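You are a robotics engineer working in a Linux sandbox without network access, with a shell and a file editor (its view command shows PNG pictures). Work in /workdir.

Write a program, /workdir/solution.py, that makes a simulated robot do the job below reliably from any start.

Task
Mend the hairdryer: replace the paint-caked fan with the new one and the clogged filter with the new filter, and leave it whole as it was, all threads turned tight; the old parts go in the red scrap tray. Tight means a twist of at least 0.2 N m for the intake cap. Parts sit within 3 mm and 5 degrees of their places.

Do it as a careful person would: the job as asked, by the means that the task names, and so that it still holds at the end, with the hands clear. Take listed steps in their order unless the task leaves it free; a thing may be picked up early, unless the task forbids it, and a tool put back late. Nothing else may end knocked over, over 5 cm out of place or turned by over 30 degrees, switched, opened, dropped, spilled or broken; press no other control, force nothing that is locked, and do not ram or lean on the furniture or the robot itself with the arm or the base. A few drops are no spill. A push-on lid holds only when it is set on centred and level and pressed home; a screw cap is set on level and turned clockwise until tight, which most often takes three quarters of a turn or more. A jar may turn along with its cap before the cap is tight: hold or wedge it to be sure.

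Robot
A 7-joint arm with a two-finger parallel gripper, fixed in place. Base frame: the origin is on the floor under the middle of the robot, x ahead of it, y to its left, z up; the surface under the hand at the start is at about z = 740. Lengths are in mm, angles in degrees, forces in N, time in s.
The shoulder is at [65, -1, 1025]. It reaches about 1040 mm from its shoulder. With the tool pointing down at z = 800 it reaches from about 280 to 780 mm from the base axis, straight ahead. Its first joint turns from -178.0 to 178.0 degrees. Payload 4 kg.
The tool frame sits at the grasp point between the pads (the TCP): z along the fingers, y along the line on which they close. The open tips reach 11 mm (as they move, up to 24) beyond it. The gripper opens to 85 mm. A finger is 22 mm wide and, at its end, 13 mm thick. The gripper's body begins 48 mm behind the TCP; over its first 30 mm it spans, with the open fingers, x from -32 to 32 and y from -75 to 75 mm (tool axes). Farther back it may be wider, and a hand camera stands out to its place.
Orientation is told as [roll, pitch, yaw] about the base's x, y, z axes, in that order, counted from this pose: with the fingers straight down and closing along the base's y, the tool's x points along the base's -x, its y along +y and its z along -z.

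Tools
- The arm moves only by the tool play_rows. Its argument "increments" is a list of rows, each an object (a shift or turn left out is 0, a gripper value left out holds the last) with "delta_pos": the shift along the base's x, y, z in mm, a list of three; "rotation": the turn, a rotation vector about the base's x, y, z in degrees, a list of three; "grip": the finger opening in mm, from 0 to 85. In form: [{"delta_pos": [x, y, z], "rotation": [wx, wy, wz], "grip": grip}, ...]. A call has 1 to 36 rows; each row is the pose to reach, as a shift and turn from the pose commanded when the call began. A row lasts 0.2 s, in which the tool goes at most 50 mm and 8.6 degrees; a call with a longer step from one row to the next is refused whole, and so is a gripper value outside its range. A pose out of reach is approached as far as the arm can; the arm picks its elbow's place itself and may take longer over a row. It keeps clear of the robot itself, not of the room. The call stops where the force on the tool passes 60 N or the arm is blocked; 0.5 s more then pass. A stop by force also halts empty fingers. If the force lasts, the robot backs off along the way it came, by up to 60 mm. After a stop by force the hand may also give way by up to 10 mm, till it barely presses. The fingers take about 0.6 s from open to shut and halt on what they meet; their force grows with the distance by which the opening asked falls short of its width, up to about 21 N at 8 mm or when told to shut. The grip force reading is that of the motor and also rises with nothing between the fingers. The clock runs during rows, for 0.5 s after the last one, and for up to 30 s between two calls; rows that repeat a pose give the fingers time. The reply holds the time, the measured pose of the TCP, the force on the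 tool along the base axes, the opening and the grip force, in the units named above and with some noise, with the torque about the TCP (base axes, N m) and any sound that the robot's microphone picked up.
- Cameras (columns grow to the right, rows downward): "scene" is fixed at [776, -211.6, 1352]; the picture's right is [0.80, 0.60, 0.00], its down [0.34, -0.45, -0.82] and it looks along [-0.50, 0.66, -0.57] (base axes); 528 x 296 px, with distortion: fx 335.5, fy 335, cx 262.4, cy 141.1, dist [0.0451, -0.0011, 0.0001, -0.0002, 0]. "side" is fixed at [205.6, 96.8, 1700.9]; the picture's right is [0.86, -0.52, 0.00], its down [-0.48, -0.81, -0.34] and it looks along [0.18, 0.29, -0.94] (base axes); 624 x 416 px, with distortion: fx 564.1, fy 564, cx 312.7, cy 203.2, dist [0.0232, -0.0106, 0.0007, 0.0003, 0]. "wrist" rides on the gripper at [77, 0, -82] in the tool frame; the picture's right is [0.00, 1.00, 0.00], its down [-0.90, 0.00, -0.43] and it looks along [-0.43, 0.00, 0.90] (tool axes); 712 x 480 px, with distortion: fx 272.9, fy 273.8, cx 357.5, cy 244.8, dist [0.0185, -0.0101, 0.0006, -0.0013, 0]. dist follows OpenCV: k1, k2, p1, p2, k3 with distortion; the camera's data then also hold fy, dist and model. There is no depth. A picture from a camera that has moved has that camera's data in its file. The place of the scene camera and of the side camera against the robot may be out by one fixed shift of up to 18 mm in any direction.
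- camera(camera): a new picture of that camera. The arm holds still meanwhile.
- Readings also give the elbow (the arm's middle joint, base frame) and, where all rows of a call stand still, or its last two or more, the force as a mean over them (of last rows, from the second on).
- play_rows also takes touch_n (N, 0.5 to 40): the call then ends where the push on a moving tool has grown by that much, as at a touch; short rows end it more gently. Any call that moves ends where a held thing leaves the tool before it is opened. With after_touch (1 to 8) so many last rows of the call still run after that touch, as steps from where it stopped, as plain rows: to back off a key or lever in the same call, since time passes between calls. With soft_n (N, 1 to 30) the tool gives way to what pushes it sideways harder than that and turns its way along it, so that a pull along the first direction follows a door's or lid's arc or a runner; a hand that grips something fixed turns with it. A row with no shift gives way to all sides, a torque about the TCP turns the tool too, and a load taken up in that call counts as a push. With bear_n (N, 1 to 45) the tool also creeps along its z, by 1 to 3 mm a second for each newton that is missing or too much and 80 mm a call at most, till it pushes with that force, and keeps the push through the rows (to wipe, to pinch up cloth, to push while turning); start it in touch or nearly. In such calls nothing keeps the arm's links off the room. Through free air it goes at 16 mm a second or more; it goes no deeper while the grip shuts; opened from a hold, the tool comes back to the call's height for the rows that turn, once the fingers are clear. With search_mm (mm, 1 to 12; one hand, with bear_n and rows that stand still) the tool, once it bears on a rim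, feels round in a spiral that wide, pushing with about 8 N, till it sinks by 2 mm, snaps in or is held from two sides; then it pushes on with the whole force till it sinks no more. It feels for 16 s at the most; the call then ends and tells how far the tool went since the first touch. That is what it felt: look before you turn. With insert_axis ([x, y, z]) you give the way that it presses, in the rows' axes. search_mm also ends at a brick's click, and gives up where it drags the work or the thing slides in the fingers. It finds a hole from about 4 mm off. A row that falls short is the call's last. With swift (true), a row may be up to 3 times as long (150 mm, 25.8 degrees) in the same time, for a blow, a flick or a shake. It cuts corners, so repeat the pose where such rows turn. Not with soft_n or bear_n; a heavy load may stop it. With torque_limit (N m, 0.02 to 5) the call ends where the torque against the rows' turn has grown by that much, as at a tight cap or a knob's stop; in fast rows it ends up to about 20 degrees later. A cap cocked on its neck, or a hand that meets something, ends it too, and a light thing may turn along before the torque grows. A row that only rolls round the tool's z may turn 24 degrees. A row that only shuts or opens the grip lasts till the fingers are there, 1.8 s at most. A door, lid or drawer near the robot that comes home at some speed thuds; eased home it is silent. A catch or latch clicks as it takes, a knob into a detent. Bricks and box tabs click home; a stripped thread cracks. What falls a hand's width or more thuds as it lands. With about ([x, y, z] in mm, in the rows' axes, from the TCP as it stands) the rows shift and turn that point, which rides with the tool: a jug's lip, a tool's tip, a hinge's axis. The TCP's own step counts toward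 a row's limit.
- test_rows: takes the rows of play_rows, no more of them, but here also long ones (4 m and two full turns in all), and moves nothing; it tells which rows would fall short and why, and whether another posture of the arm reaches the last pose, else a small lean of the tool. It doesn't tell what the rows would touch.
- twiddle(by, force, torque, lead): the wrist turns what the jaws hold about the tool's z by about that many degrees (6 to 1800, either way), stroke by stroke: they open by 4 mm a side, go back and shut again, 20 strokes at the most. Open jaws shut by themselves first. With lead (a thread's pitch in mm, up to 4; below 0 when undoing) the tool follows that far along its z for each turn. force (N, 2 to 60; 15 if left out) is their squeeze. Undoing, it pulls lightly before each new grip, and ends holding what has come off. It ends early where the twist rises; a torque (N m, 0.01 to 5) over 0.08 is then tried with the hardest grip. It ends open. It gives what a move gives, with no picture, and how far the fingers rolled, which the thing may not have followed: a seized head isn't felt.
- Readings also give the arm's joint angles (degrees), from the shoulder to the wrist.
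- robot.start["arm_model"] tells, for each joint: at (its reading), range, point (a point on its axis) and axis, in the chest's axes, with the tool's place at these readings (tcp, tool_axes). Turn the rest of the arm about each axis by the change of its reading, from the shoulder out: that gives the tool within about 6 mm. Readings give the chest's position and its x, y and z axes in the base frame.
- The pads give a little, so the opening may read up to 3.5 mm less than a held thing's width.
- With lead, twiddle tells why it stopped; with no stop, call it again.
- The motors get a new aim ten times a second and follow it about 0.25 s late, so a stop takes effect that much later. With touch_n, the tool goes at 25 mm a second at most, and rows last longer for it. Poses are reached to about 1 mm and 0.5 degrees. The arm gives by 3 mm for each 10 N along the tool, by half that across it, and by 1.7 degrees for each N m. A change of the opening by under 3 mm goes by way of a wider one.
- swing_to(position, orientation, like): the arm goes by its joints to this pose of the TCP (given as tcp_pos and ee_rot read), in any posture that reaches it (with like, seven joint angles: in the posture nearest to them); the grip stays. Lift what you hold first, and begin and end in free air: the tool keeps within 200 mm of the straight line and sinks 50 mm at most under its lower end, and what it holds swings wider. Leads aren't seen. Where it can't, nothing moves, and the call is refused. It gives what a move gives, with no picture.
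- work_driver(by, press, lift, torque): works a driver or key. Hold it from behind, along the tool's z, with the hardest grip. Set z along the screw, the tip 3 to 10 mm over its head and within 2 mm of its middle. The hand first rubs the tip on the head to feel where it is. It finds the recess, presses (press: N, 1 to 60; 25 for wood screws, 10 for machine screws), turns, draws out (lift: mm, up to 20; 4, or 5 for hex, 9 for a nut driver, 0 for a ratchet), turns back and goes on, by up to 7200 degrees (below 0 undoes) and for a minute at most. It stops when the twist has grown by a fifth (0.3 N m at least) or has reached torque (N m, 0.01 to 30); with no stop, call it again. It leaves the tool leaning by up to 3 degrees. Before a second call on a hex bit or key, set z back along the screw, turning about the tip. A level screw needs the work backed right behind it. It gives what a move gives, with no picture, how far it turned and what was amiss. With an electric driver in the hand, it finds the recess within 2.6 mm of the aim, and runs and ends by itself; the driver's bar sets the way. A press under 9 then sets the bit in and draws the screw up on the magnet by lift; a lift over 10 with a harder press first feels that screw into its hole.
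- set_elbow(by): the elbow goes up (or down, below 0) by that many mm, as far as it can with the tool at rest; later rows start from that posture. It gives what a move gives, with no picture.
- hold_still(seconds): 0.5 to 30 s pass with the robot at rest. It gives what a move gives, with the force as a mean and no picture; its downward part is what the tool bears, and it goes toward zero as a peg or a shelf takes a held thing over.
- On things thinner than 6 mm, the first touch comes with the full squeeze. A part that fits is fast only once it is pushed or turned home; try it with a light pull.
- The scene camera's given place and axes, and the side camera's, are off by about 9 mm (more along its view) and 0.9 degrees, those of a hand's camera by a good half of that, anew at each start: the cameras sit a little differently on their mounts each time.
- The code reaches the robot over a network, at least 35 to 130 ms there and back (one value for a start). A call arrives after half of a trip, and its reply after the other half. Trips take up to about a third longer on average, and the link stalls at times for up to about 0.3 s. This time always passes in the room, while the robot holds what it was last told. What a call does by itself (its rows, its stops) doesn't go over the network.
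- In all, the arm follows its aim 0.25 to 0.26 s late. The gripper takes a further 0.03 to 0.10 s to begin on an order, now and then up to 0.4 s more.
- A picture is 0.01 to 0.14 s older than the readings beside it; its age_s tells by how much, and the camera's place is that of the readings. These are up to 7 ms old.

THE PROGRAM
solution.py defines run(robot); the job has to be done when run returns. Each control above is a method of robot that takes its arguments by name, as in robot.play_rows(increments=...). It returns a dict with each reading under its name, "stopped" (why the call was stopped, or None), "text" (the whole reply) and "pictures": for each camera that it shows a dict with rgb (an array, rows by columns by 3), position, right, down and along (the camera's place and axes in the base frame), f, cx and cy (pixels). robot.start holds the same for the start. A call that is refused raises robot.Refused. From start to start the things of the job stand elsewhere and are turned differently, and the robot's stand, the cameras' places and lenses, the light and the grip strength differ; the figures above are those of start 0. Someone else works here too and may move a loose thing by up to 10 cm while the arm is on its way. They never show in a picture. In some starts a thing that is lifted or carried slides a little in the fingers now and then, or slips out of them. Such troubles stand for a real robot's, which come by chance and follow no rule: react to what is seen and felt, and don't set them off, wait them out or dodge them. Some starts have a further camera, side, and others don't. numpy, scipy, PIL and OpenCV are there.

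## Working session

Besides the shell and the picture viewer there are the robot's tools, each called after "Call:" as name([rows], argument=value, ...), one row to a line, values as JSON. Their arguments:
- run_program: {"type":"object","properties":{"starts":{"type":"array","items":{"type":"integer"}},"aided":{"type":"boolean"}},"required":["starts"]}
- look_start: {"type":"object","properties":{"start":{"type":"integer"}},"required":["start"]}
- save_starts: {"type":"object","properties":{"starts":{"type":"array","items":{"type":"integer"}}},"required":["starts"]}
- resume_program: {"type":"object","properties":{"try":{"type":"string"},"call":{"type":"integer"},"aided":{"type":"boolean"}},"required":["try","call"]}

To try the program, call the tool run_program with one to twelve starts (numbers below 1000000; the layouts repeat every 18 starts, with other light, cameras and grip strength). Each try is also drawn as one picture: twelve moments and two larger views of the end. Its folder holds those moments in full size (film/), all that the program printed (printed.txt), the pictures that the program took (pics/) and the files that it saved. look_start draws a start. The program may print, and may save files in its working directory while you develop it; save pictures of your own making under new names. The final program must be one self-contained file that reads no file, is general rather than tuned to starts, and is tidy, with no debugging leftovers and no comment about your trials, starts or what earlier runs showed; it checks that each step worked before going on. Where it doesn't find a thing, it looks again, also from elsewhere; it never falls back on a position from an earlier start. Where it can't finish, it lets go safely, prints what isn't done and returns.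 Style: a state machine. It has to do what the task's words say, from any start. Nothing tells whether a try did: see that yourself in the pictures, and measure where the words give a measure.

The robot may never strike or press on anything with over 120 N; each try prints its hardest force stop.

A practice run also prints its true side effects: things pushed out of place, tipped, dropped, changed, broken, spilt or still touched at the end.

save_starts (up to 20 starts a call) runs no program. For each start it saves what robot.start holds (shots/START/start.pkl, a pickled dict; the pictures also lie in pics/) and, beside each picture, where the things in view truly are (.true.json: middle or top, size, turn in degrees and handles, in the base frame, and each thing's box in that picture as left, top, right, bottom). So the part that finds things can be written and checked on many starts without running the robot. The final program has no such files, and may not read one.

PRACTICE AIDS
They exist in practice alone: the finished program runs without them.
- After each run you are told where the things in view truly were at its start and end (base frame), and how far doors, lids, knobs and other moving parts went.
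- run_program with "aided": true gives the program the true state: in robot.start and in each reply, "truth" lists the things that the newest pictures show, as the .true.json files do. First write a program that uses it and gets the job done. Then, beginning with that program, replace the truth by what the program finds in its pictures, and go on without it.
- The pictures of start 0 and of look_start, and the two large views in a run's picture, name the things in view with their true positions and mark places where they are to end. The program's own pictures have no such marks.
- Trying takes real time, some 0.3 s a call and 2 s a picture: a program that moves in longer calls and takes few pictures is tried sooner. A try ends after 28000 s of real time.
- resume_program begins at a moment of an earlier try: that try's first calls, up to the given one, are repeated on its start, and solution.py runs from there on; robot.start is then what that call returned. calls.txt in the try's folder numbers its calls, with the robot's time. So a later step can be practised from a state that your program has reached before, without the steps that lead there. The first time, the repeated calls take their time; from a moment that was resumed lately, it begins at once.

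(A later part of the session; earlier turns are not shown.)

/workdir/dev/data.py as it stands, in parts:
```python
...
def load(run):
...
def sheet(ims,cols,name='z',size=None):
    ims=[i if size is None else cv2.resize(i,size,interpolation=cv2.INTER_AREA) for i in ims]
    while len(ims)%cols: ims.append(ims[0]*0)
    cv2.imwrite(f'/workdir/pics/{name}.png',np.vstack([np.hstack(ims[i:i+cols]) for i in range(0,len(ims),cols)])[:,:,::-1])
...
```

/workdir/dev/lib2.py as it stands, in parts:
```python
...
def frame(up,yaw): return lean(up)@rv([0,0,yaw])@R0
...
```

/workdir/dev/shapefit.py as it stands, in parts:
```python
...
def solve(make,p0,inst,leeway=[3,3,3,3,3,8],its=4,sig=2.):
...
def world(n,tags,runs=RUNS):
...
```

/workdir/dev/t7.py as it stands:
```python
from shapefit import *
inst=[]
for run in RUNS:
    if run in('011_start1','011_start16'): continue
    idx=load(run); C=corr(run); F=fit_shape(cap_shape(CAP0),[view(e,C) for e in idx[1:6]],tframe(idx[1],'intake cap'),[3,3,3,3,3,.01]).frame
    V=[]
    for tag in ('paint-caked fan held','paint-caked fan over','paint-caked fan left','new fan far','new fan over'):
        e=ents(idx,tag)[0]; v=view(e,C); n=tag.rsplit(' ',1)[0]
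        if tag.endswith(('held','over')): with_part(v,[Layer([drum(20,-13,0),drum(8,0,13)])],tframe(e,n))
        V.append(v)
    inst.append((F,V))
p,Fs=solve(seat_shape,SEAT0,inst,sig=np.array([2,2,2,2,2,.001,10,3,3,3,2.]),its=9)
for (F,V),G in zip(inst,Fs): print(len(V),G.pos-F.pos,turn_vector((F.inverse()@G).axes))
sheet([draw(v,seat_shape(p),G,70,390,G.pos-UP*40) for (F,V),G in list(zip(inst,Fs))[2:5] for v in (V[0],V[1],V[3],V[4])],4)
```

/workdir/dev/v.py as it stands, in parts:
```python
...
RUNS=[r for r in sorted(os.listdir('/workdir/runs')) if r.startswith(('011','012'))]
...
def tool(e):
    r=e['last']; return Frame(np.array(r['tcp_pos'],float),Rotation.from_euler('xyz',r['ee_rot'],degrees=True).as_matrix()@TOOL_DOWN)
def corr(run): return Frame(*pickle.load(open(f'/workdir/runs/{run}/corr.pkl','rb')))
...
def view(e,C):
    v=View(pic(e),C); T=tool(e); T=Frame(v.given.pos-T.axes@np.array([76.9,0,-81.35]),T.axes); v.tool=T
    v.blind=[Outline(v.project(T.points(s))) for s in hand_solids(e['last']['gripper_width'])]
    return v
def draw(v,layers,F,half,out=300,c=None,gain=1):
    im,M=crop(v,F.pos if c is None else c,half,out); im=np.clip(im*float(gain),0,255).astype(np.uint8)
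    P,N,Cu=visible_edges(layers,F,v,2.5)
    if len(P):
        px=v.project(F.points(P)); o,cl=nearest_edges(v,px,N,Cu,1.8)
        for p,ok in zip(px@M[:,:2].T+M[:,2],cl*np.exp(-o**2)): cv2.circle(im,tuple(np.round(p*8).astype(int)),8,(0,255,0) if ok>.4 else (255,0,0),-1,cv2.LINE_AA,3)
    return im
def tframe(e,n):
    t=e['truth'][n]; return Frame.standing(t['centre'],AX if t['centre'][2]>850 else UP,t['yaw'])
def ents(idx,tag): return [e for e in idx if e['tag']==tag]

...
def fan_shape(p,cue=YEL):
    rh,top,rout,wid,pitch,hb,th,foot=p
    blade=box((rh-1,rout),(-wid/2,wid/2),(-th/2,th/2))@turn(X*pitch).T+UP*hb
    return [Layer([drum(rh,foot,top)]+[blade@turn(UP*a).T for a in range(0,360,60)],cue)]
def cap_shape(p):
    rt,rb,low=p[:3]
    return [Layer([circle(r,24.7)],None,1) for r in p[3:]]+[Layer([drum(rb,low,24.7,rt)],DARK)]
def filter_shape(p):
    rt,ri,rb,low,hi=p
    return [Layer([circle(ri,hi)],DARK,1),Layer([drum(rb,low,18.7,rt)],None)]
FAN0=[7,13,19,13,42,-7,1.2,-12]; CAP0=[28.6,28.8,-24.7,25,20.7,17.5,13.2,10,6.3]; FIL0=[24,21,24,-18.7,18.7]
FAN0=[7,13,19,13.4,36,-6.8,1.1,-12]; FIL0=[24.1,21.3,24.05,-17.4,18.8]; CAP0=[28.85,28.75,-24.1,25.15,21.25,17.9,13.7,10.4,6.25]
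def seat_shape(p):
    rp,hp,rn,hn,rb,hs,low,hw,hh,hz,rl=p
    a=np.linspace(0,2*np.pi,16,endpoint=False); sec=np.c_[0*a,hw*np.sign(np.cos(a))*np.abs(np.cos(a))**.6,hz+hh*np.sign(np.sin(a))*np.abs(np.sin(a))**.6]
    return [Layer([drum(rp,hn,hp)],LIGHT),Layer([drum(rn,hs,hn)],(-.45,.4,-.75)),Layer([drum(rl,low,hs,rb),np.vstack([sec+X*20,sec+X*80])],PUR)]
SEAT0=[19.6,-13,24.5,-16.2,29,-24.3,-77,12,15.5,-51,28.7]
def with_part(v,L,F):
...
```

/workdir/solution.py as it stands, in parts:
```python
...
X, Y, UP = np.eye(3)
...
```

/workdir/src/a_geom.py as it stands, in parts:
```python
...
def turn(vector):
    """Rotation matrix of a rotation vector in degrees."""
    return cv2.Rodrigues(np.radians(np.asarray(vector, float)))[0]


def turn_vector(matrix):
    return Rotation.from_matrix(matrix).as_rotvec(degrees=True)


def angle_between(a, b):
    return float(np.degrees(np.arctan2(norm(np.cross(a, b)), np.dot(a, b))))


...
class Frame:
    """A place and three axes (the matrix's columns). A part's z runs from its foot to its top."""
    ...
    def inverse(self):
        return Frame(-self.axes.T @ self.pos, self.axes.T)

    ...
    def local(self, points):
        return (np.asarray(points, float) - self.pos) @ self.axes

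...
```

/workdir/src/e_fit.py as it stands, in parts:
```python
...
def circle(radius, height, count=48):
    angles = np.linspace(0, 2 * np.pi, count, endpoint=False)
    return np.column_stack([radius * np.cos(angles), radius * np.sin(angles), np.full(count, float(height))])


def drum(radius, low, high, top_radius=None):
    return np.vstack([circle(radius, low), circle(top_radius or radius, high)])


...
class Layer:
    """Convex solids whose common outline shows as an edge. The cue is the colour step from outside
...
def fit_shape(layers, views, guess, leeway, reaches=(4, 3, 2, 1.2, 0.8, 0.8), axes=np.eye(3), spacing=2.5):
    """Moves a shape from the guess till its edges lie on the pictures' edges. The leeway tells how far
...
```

View /workdir/pics/z.png

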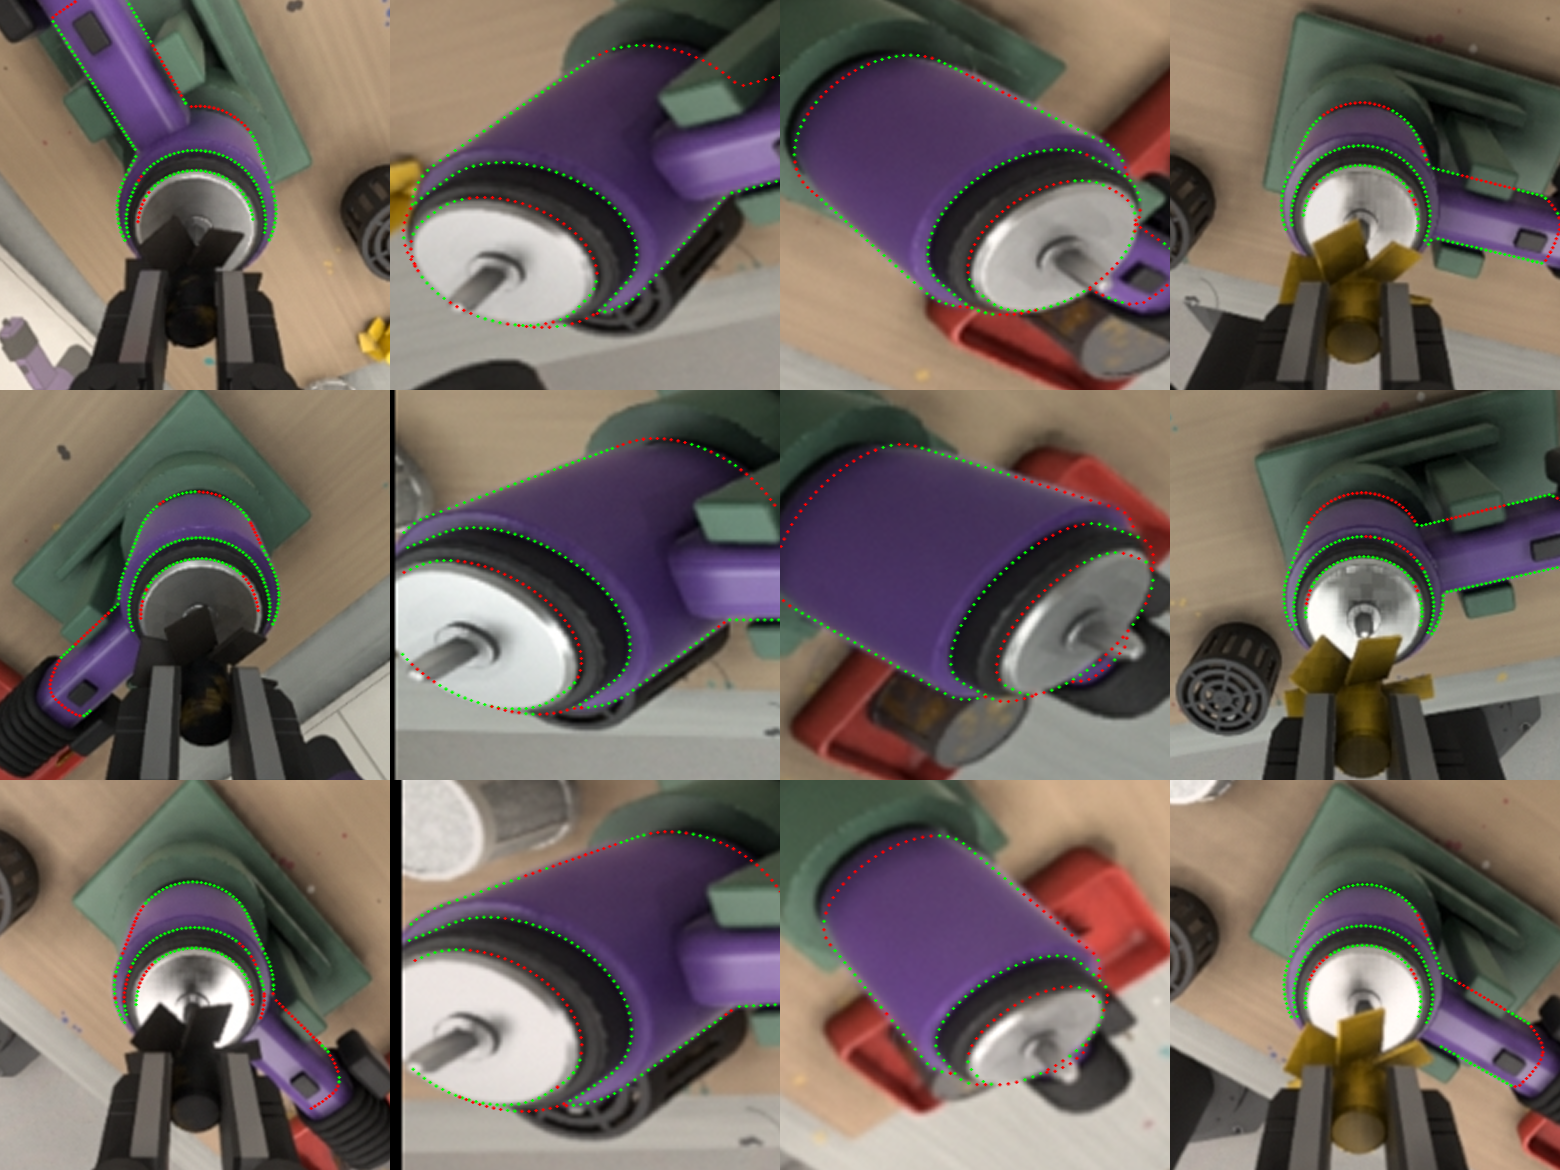

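```bash
cd /workdir/dev && python - <<'E'
s=open('v.py').read()
s=s.replace("rp,hp,rn,hn,rb,hs,low,hw,hh,hz,rl=p","rp,hp,rn,hn,rb,hs,low,hw,hh,hz,rl,hq,rn2,mid=p")
s=s.replace("Layer([drum(rp,hn,hp)],LIGHT),Layer([drum(rn,hs,hn)]","Layer([drum(rp,hq,hp)],LIGHT),Layer([drum(rn,hs,hn,rn2)]").replace("drum(rl,low,hs,rb),","np.vstack([drum(rb,mid,hs),circle(rl,low)]),")
s=s.replace("SEAT0=[19.6,-13,24.5,-16.2,29,-24.3,-77,12,15.5,-51,28.7]","SEAT0=[20,-12.8,24.5,-16.2,29,-24.3,-86,11.9,17.5,-52,26,-14.5,24.3,-65]")
open('v.py','w').write(s)
E
sed -i 's/sig=np.array(\[2,2,2,2,2,.001,10,3,3,3,2.\])/sig=np.array([2,2,2,2,2,.001,10,3,3,3,2.,2,2,10])/' t7.py
cat > t8.py <<'E'
from v import *
for n,L in (('new fan',fan_shape(FAN0)),('new filter',filter_shape(FIL0)),('intake cap',cap_shape(CAP0))):
  print(n)
  for run in RUNS:
    idx=load(run); C=corr(run)
    if not ents(idx,n+' aligned'): continue
    es=[ents(idx,n+' '+t)[-1] for t in ('far','near')]
    w=fit_shape(L,[view(e,C) for e in es],tframe(es[1],n),[5,5,5,5,5,10])
    out=''; h0=None
    for t in ('gripped','held','over','aligned'):
        e=ents(idx,n+' '+t)[-1]; v=view(e,C)
        if h0 is None: h0=v.tool.inverse()@w.frame
        f=fit_shape(L,[v],v.tool@h0,[3,1,4,1,3,3 if 'fan' in n else .01],axes=v.tool.axes); h=v.tool.inverse()@f.frame
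        r=turn_vector(h.axes@h0.axes.T)
        out+=' |%5.1f%5.1f%5.1f r%5.1f%5.1f %.2f'%(*(h.pos-h0.pos),r[1],r[2],f.score)
    print(run[9:].ljust(2),'%.2f'%w.score,out)
E
export OMP_NUM_THREADS=1; python t7.py | tail -13 > /tmp/a.txt & OMP_NUM_THREADS=1 python t8.py; wait; cat /tmp/a.txt
```

```text
new fan
1  0.85  |  0.0 -0.5  0.3 r -0.2  0.1 0.90 |  0.1 -0.5  0.2 r -0.4 -0.4 0.92 |  0.3 -0.1  0.1 r -0.4 -0.3 0.93 |  0.4 -0.6 -0.1 r -0.4 -0.3 0.92
14 0.95  |  0.2 -0.2 -0.8 r -0.3  0.3 0.88 |  0.4 -0.3 -1.1 r -0.2  0.1 0.90 | -0.2 -0.3 -0.1 r -0.0 -0.2 0.91 |  0.1 -0.2 -0.4 r -0.5 -0.2 0.89
16 0.93  |  0.5  0.2 -1.0 r  0.5 -0.2 0.81 |  0.6  0.2 -0.8 r  0.3 -0.4 0.91 |  0.8  0.2 -1.0 r -0.2 -0.2 0.89 |  0.7  0.3 -1.1 r -0.0 -0.4 0.88
5  0.95  |  0.3 -0.6 -0.9 r -0.7  1.8 0.77 |  0.4 -0.5 -1.0 r -1.3  1.2 0.88 | -0.1 -0.3 -0.3 r -0.6  1.4 0.88 |  0.2 -0.6 -0.4 r -0.7  1.3 0.89
10 0.93  | -0.1  0.0  0.4 r -0.3  0.3 0.79 | -0.0 -0.0  0.4 r -0.9 -0.2 0.77 | -0.3  0.2  1.3 r -0.4  0.4 0.88 | -0.1  0.0  1.1 r -0.8  0.2 0.90
11 0.87  | -0.3  0.1  1.2 r -0.4  0.0 0.78 | -0.2  0.2  1.2 r -1.3  0.0 0.81 |  0.2  0.1  0.8 r -1.0  0.2 0.72 | -0.1  0.1  1.0 r -1.5 -0.3 0.80
13 0.92  |  0.0  1.2 -0.6 r -1.3  1.9 0.76 | -0.0  1.1 -0.5 r -0.8  1.4 0.73 | -0.3  1.6  0.3 r -0.8  0.6 0.86 | -0.2  1.2  0.3 r -1.0  0.9 0.85
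2  0.91  | -0.2 -0.1  0.5 r  0.1 -0.1 0.87 |  0.1 -0.1 -0.0 r  0.3 -0.4 0.90 | -0.6 -0.2  0.8 r  0.0 -0.2 0.75 | -0.4 -0.2  0.5 r -0.9 -0.5 0.80
3  0.94  | -0.7  1.3  0.8 r -0.4  0.7 0.90 | -0.3  1.3  0.5 r -0.0  0.5 0.91 | -0.4  1.3  4.2 r -1.2  0.9 0.87 | -0.3  1.4  4.6 r -0.6  0.7 0.89
4  0.93  | -0.5 -0.7  0.3 r -0.2  0.5 0.92 | -0.8 -0.6  0.8 r -0.1  0.3 0.83 | -0.5 -0.1  0.1 r -0.5 -0.2 0.93 | -0.3 -0.3 -0.3 r -0.5 -0.2 0.93
6  0.94  |  0.3 -0.0 -0.1 r  0.5 -0.3 0.85 |  0.5 -0.3 -0.5 r  0.3 -0.2 0.87 |  0.5 -0.2 -0.5 r -0.4  0.2 0.76 |  0.8 -0.2 -0.6 r -0.5 -0.1 0.81
7  0.90  | -0.2  0.2  0.1 r -0.3  0.6 0.83 | -0.2  0.2  0.2 r -0.5  0.1 0.93 | -0.3  0.4  0.3 r -0.6  0.0 0.87 | -0.3  0.4  0.1 r -0.3  0.1 0.93
8  0.92  | -0.1 -0.7  0.0 r  0.4 -0.5 0.85 | -0.2 -0.5  0.4 r  0.6 -0.6 0.87 |  0.1 -0.5 -0.3 r -0.2 -0.5 0.91 |  0.3 -0.5 -0.5 r -0.3 -0.8 0.88
9  0.88  |  0.1 -0.1  0.2 r -0.2  0.4 0.83 |  0.3 -0.1 -0.3 r -0.5 -0.1 0.79 |  0.0  0.1 -0.0 r -0.4  0.1 0.89 |  0.3 -0.1 -0.1 r  0.2 -0.1 0.92
new filter
1  0.88  | -1.4 -0.5  1.1 r -2.5  0.0 0.64 | -0.2 -0.6  0.7 r  0.6 -0.0 0.73 |  1.3 -0.4  0.1 r  3.7  0.0 0.79 |  0.7 -0.5  0.5 r  2.5 -0.0 0.75
14 0.74  |  0.7 -0.1 -0.2 r  0.5  0.0 0.89 | -1.4  0.0  1.1 r -1.0  0.0 0.67 |  0.7 -0.2 -0.5 r  0.5 -0.0 0.88 |  0.9 -0.2 -0.3 r  0.6 -0.0 0.85
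16 0.83  |  0.1  0.2 -0.9 r  0.1 -0.0 0.80 |  0.7  0.1 -1.1 r  0.6 -0.0 0.88 |  0.7  0.3 -1.2 r  0.6 -0.0 0.79 |  0.7  0.2 -1.2 r  0.6 -0.0 0.81
5  0.73  | -1.5  0.5  0.9 r -0.7 -0.0 0.71 |  0.6  0.5 -0.6 r  0.8 -0.0 0.87 |  0.4  0.7 -0.9 r  0.6 -0.0 0.82 |  0.7  0.7 -0.6 r  0.8 -0.0 0.85
10 0.81  | -0.3 -0.4  0.4 r -0.1 -0.0 0.68 | -2.0 -0.5  1.7 r -1.5 -0.0 0.68 |  0.6 -0.5 -0.3 r  0.6 -0.0 0.84 |  0.6 -0.7 -0.3 r  0.6 -0.0 0.84
11 0.76  | -0.2  0.4  0.2 r  0.3 -0.0 0.78 |  0.1  0.4 -0.0 r  0.5  0.0 0.81 |  0.2  0.4 -0.1 r  0.6  0.0 0.87 |  0.2  0.3 -0.1 r  0.6  0.0 0.87
13 0.75  | -1.4 -0.0  1.1 r -0.5 -0.0 0.67 |  0.6  0.0 -0.4 r  0.9 -0.0 0.89 |  0.6  0.2 -0.4 r  0.9 -0.0 0.83 |  0.7 -0.0 -0.5 r  0.9 -0.0 0.80
2  0.73  |  0.4  0.3 -0.5 r  0.6  0.0 0.78 |  0.6  0.4 -0.8 r  0.7 -0.0 0.80 |  0.6  0.4 -0.7 r  0.7  0.0 0.78 |  0.8  0.2 -0.9 r  0.8 -0.0 0.83
3  0.74  | -0.6 -0.2  0.9 r -0.6  0.0 0.62 |  1.2 -0.4 -0.4 r  0.6 -0.0 0.78 |  1.1 -0.7 -0.4 r  0.6  0.0 0.83 |  1.1 -0.6 -0.4 r  0.6  0.0 0.84
4  0.75  | -0.6  0.4  0.8 r -0.4 -0.0 0.76 |  0.4  0.6 -0.0 r  0.6 -0.0 0.91 |  0.6  0.5 -0.1 r  0.7 -0.0 0.81 |  0.6  0.4 -0.1 r  0.7 -0.0 0.84
6  0.66  |  0.5  0.0 -0.6 r  1.0  0.0 0.83 | -0.8  0.0  0.3 r -0.0 -0.0 0.70 |  0.7 -0.1 -0.7 r  1.1  0.0 0.85 |  0.8  0.0 -0.8 r  1.2  0.0 0.87
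7  0.77  | -0.9  0.2  0.5 r -0.4 -0.0 0.68 |  0.8  0.1 -0.6 r  0.8  0.0 0.85 |  0.8  0.2 -0.7 r  0.8  0.0 0.83 |  0.8  0.2 -0.6 r  0.8 -0.0 0.85
8  0.69  |  0.6 -0.0 -0.2 r  0.2 -0.0 0.81 |  0.9  0.0 -0.5 r  0.4  0.0 0.83 |  1.0 -0.1 -0.7 r  0.4 -0.0 0.67 |  1.1 -0.1 -0.6 r  0.5 -0.0 0.76
9  0.65  | -0.0 -0.5  0.5 r  0.3 -0.0 0.73 | -1.0 -0.7  1.3 r -0.5  0.0 0.71 | -0.7 -0.6  1.3 r -0.3 -0.0 0.73 |  1.2 -0.6 -0.5 r  1.2 -0.0 0.80
intake cap
1  0.83  | -0.1 -0.4 -0.2 r -0.2  0.0 0.74 | -0.1 -0.4 -0.2 r -0.2  0.0 0.79 | -0.0 -0.2 -0.3 r -0.2  0.0 0.80 | -0.2 -0.3 -0.3 r -0.4  0.0 0.80
14 0.72  |  0.1 -0.2  0.2 r -0.1  0.0 0.70 |  0.1 -0.2  0.1 r -0.2  0.0 0.72 |  0.2 -0.1  0.2 r -0.1  0.0 0.77 |  0.1 -0.2  0.1 r -0.2  0.0 0.76
16 0.86  | -0.1  0.9  0.1 r -0.1  0.0 0.76 | -0.1  1.0  0.1 r -0.2  0.0 0.79 | -2.8 -0.1  1.8 r  0.8 -0.0 0.31 | -2.0 -0.4  1.3 r  1.5  0.0 0.34
5  0.84  | -0.2 -0.4 -0.2 r -0.2 -0.0 0.70 | -0.1 -0.2 -0.2 r -0.2  0.0 0.73 |  0.0 -0.1 -0.1 r -0.1  0.0 0.76 | -0.0 -0.3 -0.1 r -0.1  0.0 0.75
10 0.83  | -0.2  0.0  0.0 r -0.2  0.0 0.63 | -0.2  0.1  0.0 r -0.3  0.0 0.72 | -0.1  0.3  0.0 r -0.2  0.0 0.74 | -0.2 -0.0  0.1 r -0.3  0.0 0.73
11 0.75  |  0.6  0.4 -0.9 r -0.0  0.0 0.72 |  0.5  0.3 -0.9 r -0.1 -0.0 0.78 |  0.8  0.3 -0.9 r  0.1 -0.0 0.77 |  0.6  0.4 -0.9 r -0.0 -0.0 0.78
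13 0.74  | -0.1 -0.4  0.2 r -0.2  0.0 0.69 | -0.2 -0.4  0.1 r -0.3  0.0 0.74 | -0.1 -0.5  0.1 r -0.2  0.0 0.76 | -0.2 -0.4  0.2 r -0.3  0.0 0.76
2  0.73  |  0.1 -0.4  0.0 r -0.2 -0.0 0.69 |  0.0 -0.5  0.1 r -0.2 -0.0 0.72 |  0.1 -0.3 -0.0 r -0.2 -0.0 0.69 | -0.1 -0.4 -0.0 r -0.3 -0.0 0.72
3  0.81  | -0.3  0.1 -0.3 r -0.0  0.0 0.73 | -0.3  0.2 -0.2 r -0.0  0.0 0.75 | -0.1  0.2 -0.2 r  0.1  0.0 0.74 | -0.2  0.3 -0.2 r -0.0  0.0 0.73
4  0.81  | -0.2 -0.9 -0.2 r -0.4 -0.0 0.61 | -0.2 -0.9 -0.2 r -0.5 -0.0 0.69 | -0.3 -0.8 -0.2 r -0.6 -0.0 0.66 | -0.3 -1.0 -0.2 r -0.5 -0.0 0.61
6  0.85  |  0.1 -0.1 -0.4 r -0.2  0.0 0.80 |  0.1 -0.0 -0.4 r -0.3 -0.0 0.84 | -0.0  0.2 -0.5 r -0.3 -0.0 0.82 |  0.1 -0.0 -0.3 r -0.2 -0.0 0.82
7  0.81  | -0.3 -0.9 -0.4 r -0.2  0.0 0.74 | -0.3 -0.9 -0.3 r -0.2  0.0 0.78 | -0.3 -0.8 -0.5 r -0.2  0.0 0.81 | -0.5 -0.9 -0.5 r -0.3  0.0 0.79
8  0.72  | -0.1  1.0 -0.3 r -0.4  0.0 0.56 | -0.1  1.1 -0.2 r -0.1 -0.0 0.65 | -0.2  1.0 -0.2 r -0.3  0.0 0.62 | -0.1  1.0 -0.1 r -0.2 -0.0 0.63
9  0.83  |  0.2 -0.2 -0.5 r -0.3 -0.0 0.71 |  0.2 -0.2 -0.5 r -0.4 -0.0 0.78 |  0.1 -0.4 -0.6 r -0.4 -0.0 0.76 |  0.2 -0.1 -0.5 r -0.4 -0.0 0.77
8 [ 20.77 -13.61  24.53 -16.73  28.87 -24.3  -82.5   11.82  18.1  -52.32  25.48 -14.09  24.48 -66.89] score 0.695 0.61 mad 0.268
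5 [ 0.   -0.57  0.57] [0.09 0.55 0.72]
5 [ 1.1  -0.15  0.6 ] [-0.38  0.58  0.13]
5 [ 0.41 -0.51  1.2 ] [-0.16  0.58  0.37]
5 [ 0.09 -0.64  1.15] [0.06 0.13 0.44]
5 [ 0.68 -0.77  0.41] [0.17 0.26 0.8 ]
5 [0.93 0.54 0.3 ] [-0.65  0.36 -0.31]
5 [ 0.29 -0.67  1.08] [-0.1   0.51  0.49]
5 [ 0.18 -0.45  0.38] [-0.08  0.5   0.6 ]
5 [ 0.7  -0.11  0.28] [-0.23  0.32  0.4 ]
5 [ 0.24 -0.51  0.23] [-0.17 -0.01  0.6 ]
5 [-0.87 -1.33  0.75] [0.39 0.55 0.64]
5 [-0.73 -0.99  1.01] [0.55 0.34 0.71]
```

```bash
cd /workdir/dev && sed -i 's/^SEAT0=.*/SEAT0=[20.8,-13.6,24.5,-16.7,28.9,-24.3,-82.5,11.8,18.1,-52.3,25.5,-14.1,24.5,-67]/' v.py && cat > t7.py <<'E'
from v import *
ims=[]
for run,n,tags in (('012_start10','new filter',('gripped','held','over')),('011_start1','new filter',('gripped','held','over')),('011_start16','intake cap',('held','over','aligned'))):
    L=filter_shape(FIL0) if 'filter' in n else cap_shape(CAP0)
    idx=load(run); C=corr(run)
    es=[ents(idx,n+' '+t)[-1] for t in ('far','near')]
    w=fit_shape(L,[view(e,C) for e in es],tframe(es[1],n),[5,5,5,5,5,10]); h0=view(ents(idx,n+' gripped')[-1],C).tool.inverse()@w.frame
    for t in tags:
        e=ents(idx,n+' '+t)[-1]; v=view(e,C); print(t,v.tool.local(e['truth'][n]['centre']),e['truth'][n]['tilt'],e['last']['gripper_width'],angle_between(v.tool.z,-UP))
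        f=fit_shape(L,[v],v.tool@h0,[3,1,4,1,3,.01],axes=v.tool.axes)
        ims.append(draw(v,L,f.frame,38 if 'filter' in n else 50,500,gain=1 if 'filter' in n else 2))
sheet(ims,3)
E
OMP_NUM_THREADS=1 python t7.py
```

```text
gripped [ 0.02 -0.67 11.34] 8 48.3 8.099076338149295
held [-0.53 -1.11 11.34] 8 48.3 8.099076338149295
over [-0.85 -0.96 11.69] 2 48.3 1.8438946169657038
gripped [-2.25 -0.53 13.54] 0 47.9 22.100214910334262
held [-2.25 -0.45 14.09] 0 47.9 22.100214910334262
over [-1.86 -1.18 13.86] 2 47.9 22.30325787076793
held [-0.42 -1.12  3.91] 0 57.9 0.2236067069305006
over [-1.91 -0.68  3.25] 3 56.9 3.354042610788449
aligned [-0.72 -0.92  2.77] 2 56.9 1.9312790539561737
```

View /workdir/pics/z.png

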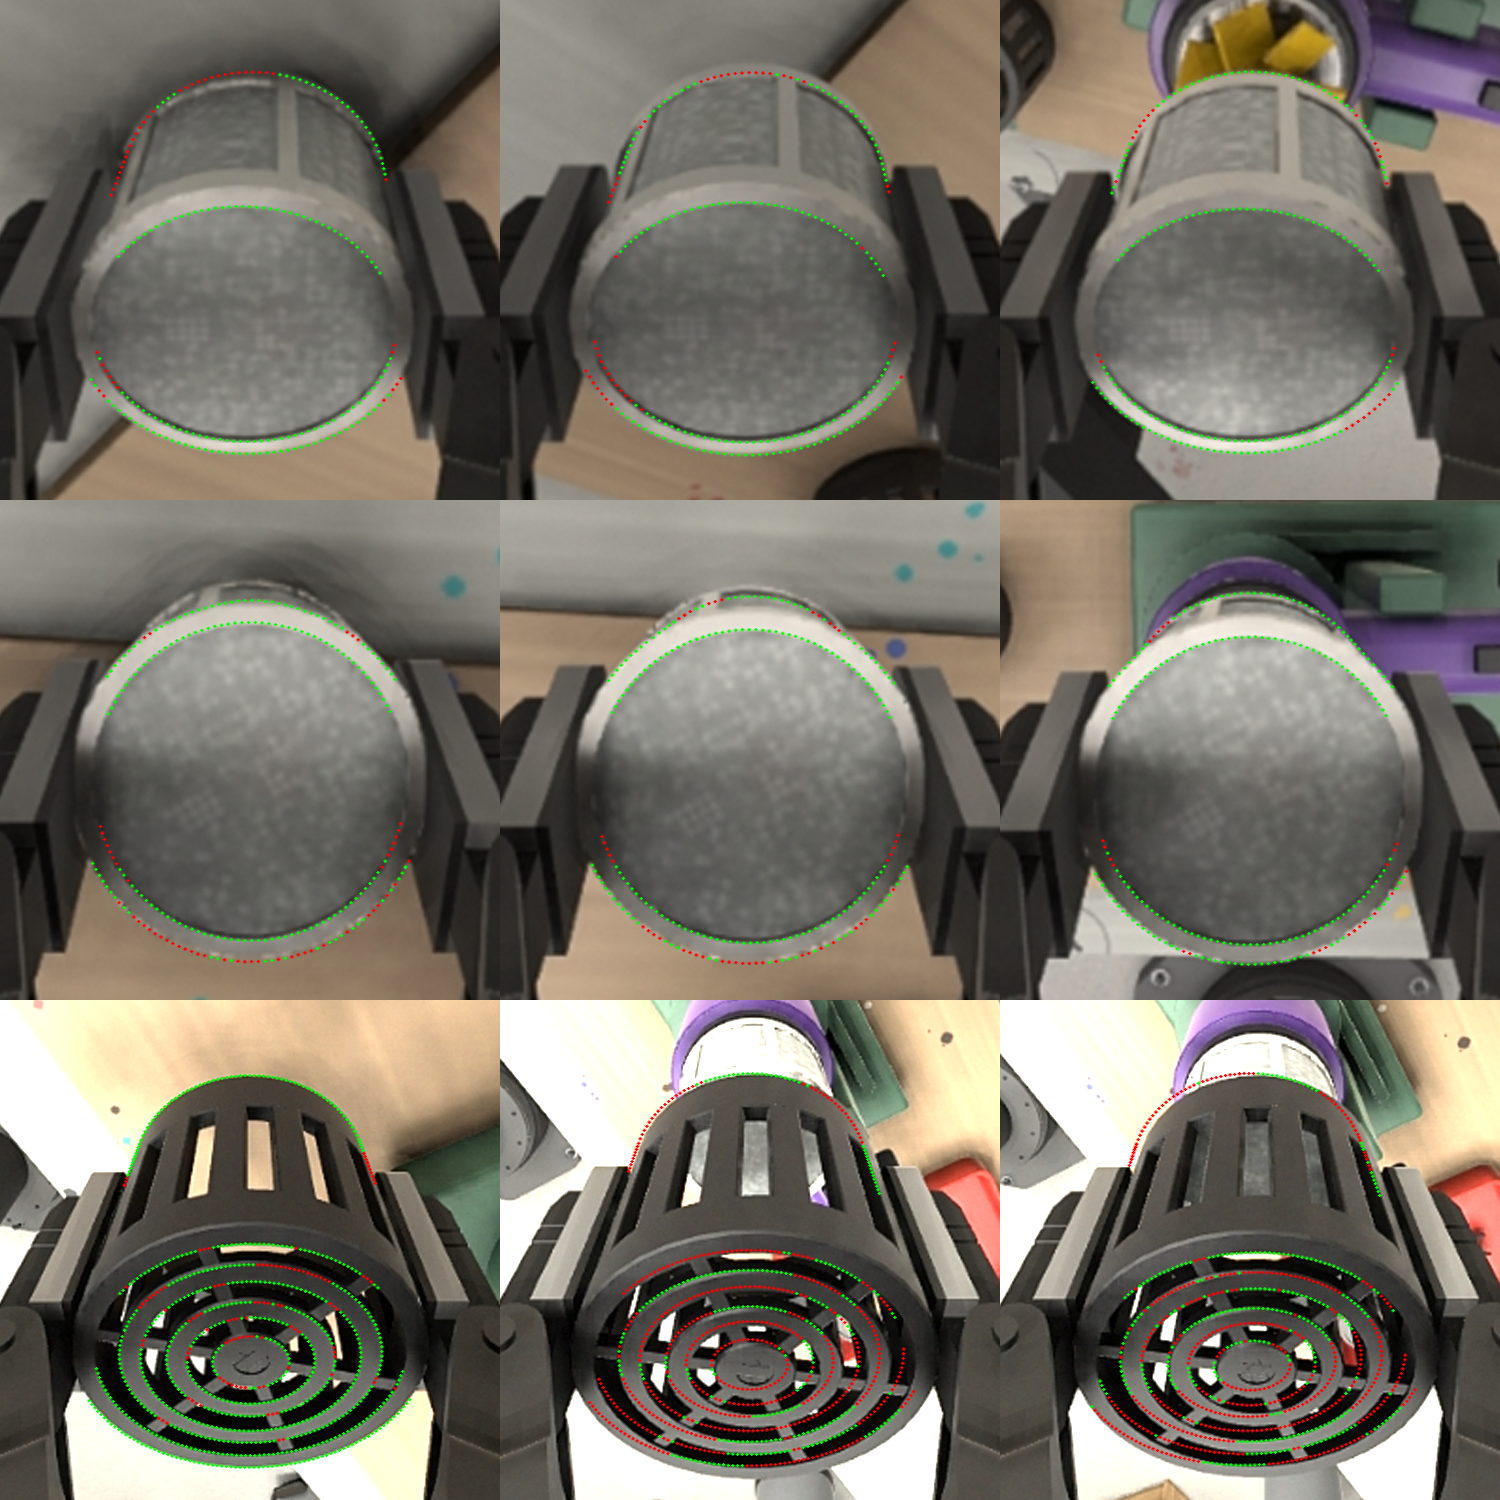

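```bash
cd /workdir/dev && cat >> ../src/e_fit.py <<'E'
def scattered(frame, leeway, count, axes=np.eye(3)):
    """The frame, and others spread evenly over its leeway."""
    shares = 2 * ((np.arange(count)[:, None] * np.sqrt([2, 3, 5, 7, 11, 13]) + 0.5) % 1) - 1
    return [Frame(frame.pos + axes @ c[:3], turn(axes @ c[3:]) @ frame.axes) for c in shares * leeway]


def best_fit(layers, views, guesses, leeway, axes=np.eye(3), reach=4.0):
    """Tries each guess roughly and finishes the most promising ones."""
    rough = [fit_shape(layers, views, guess, leeway, (reach, reach, reach / 2, 1.2, 0.8), axes, 5.0) for guess in guesses]
    rough.sort(key=lambda fit: -fit.score)
    return max((fit_shape(layers, views, fit.frame, leeway, (1.5, 1.0, 0.8, 0.8), axes) for fit in rough[:2]),
               key=lambda fit: fit.score)


E
cat >> v.py <<'E'
def filter_shape(p):
    rt,ri,top,h1,rm,h2,rb,low=p
    return [Layer([circle(ri,top)],DARK,1),Layer([drum(rt,h1,top)],None),Layer([drum(rm,h2,h1)],None),Layer([drum(rb,low,h2)],None)]
FIL0=[24.1,21.3,18.8,15.5,23,-14.5,24.05,-18]
E
cat > t7.py <<'E'
from shapefit import *
inst=world('new filter',['new filter near','new filter far','new filter gripped','calib'])
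for run in RUNS[::2]:
    idx=load(run); C=corr(run); es=[ents(idx,'new filter '+t)[-1] for t in ('over','aligned')]; V=[view(e,C) for e in es]
    e=es[0]; inst.append((fit_shape(filter_shape(FIL0),V[:1],tframe(e,'new filter'),[3,3,3,2,2,.1]).frame,V[:1]))
p,Fs=solve(filter_shape,FIL0,inst,its=8,sig=np.array([2,2,.001,2,2,2,2,2]))
sheet([draw(V[-1 if len(V)==1 else -2],filter_shape(p),G,38,390) for (F,V),G in list(zip(inst,Fs))[8:20]],4)
E
OMP_NUM_THREADS=1 python t7.py
```

```text
0 [ 24.    21.33  18.8   14.81  22.94 -14.65  24.06 -17.63] score 0.607 0.5 mad 0.368
1 [ 23.95  21.34  18.8   14.34  22.87 -14.74  24.07 -17.4 ] score 0.64 0.51 mad 0.338
2 [ 23.93  21.34  18.8   14.1   22.81 -14.81  24.08 -17.24] score 0.66 0.51 mad 0.323
3 [ 23.92  21.34  18.8   14.    22.77 -14.82  24.08 -17.14] score 0.666 0.51 mad 0.307
4 [ 23.92  21.34  18.8   13.97  22.72 -14.83  24.09 -17.07] score 0.67 0.52 mad 0.303
5 [ 23.92  21.35  18.8   13.96  22.69 -14.84  24.09 -17.03] score 0.669 0.51 mad 0.301
6 [ 23.92  21.35  18.8   13.96  22.67 -14.84  24.09 -17.  ] score 0.67 0.51 mad 0.297
7 [ 23.92  21.35  18.8   13.95  22.66 -14.82  24.09 -17.  ] score 0.67 0.52 mad 0.298
```

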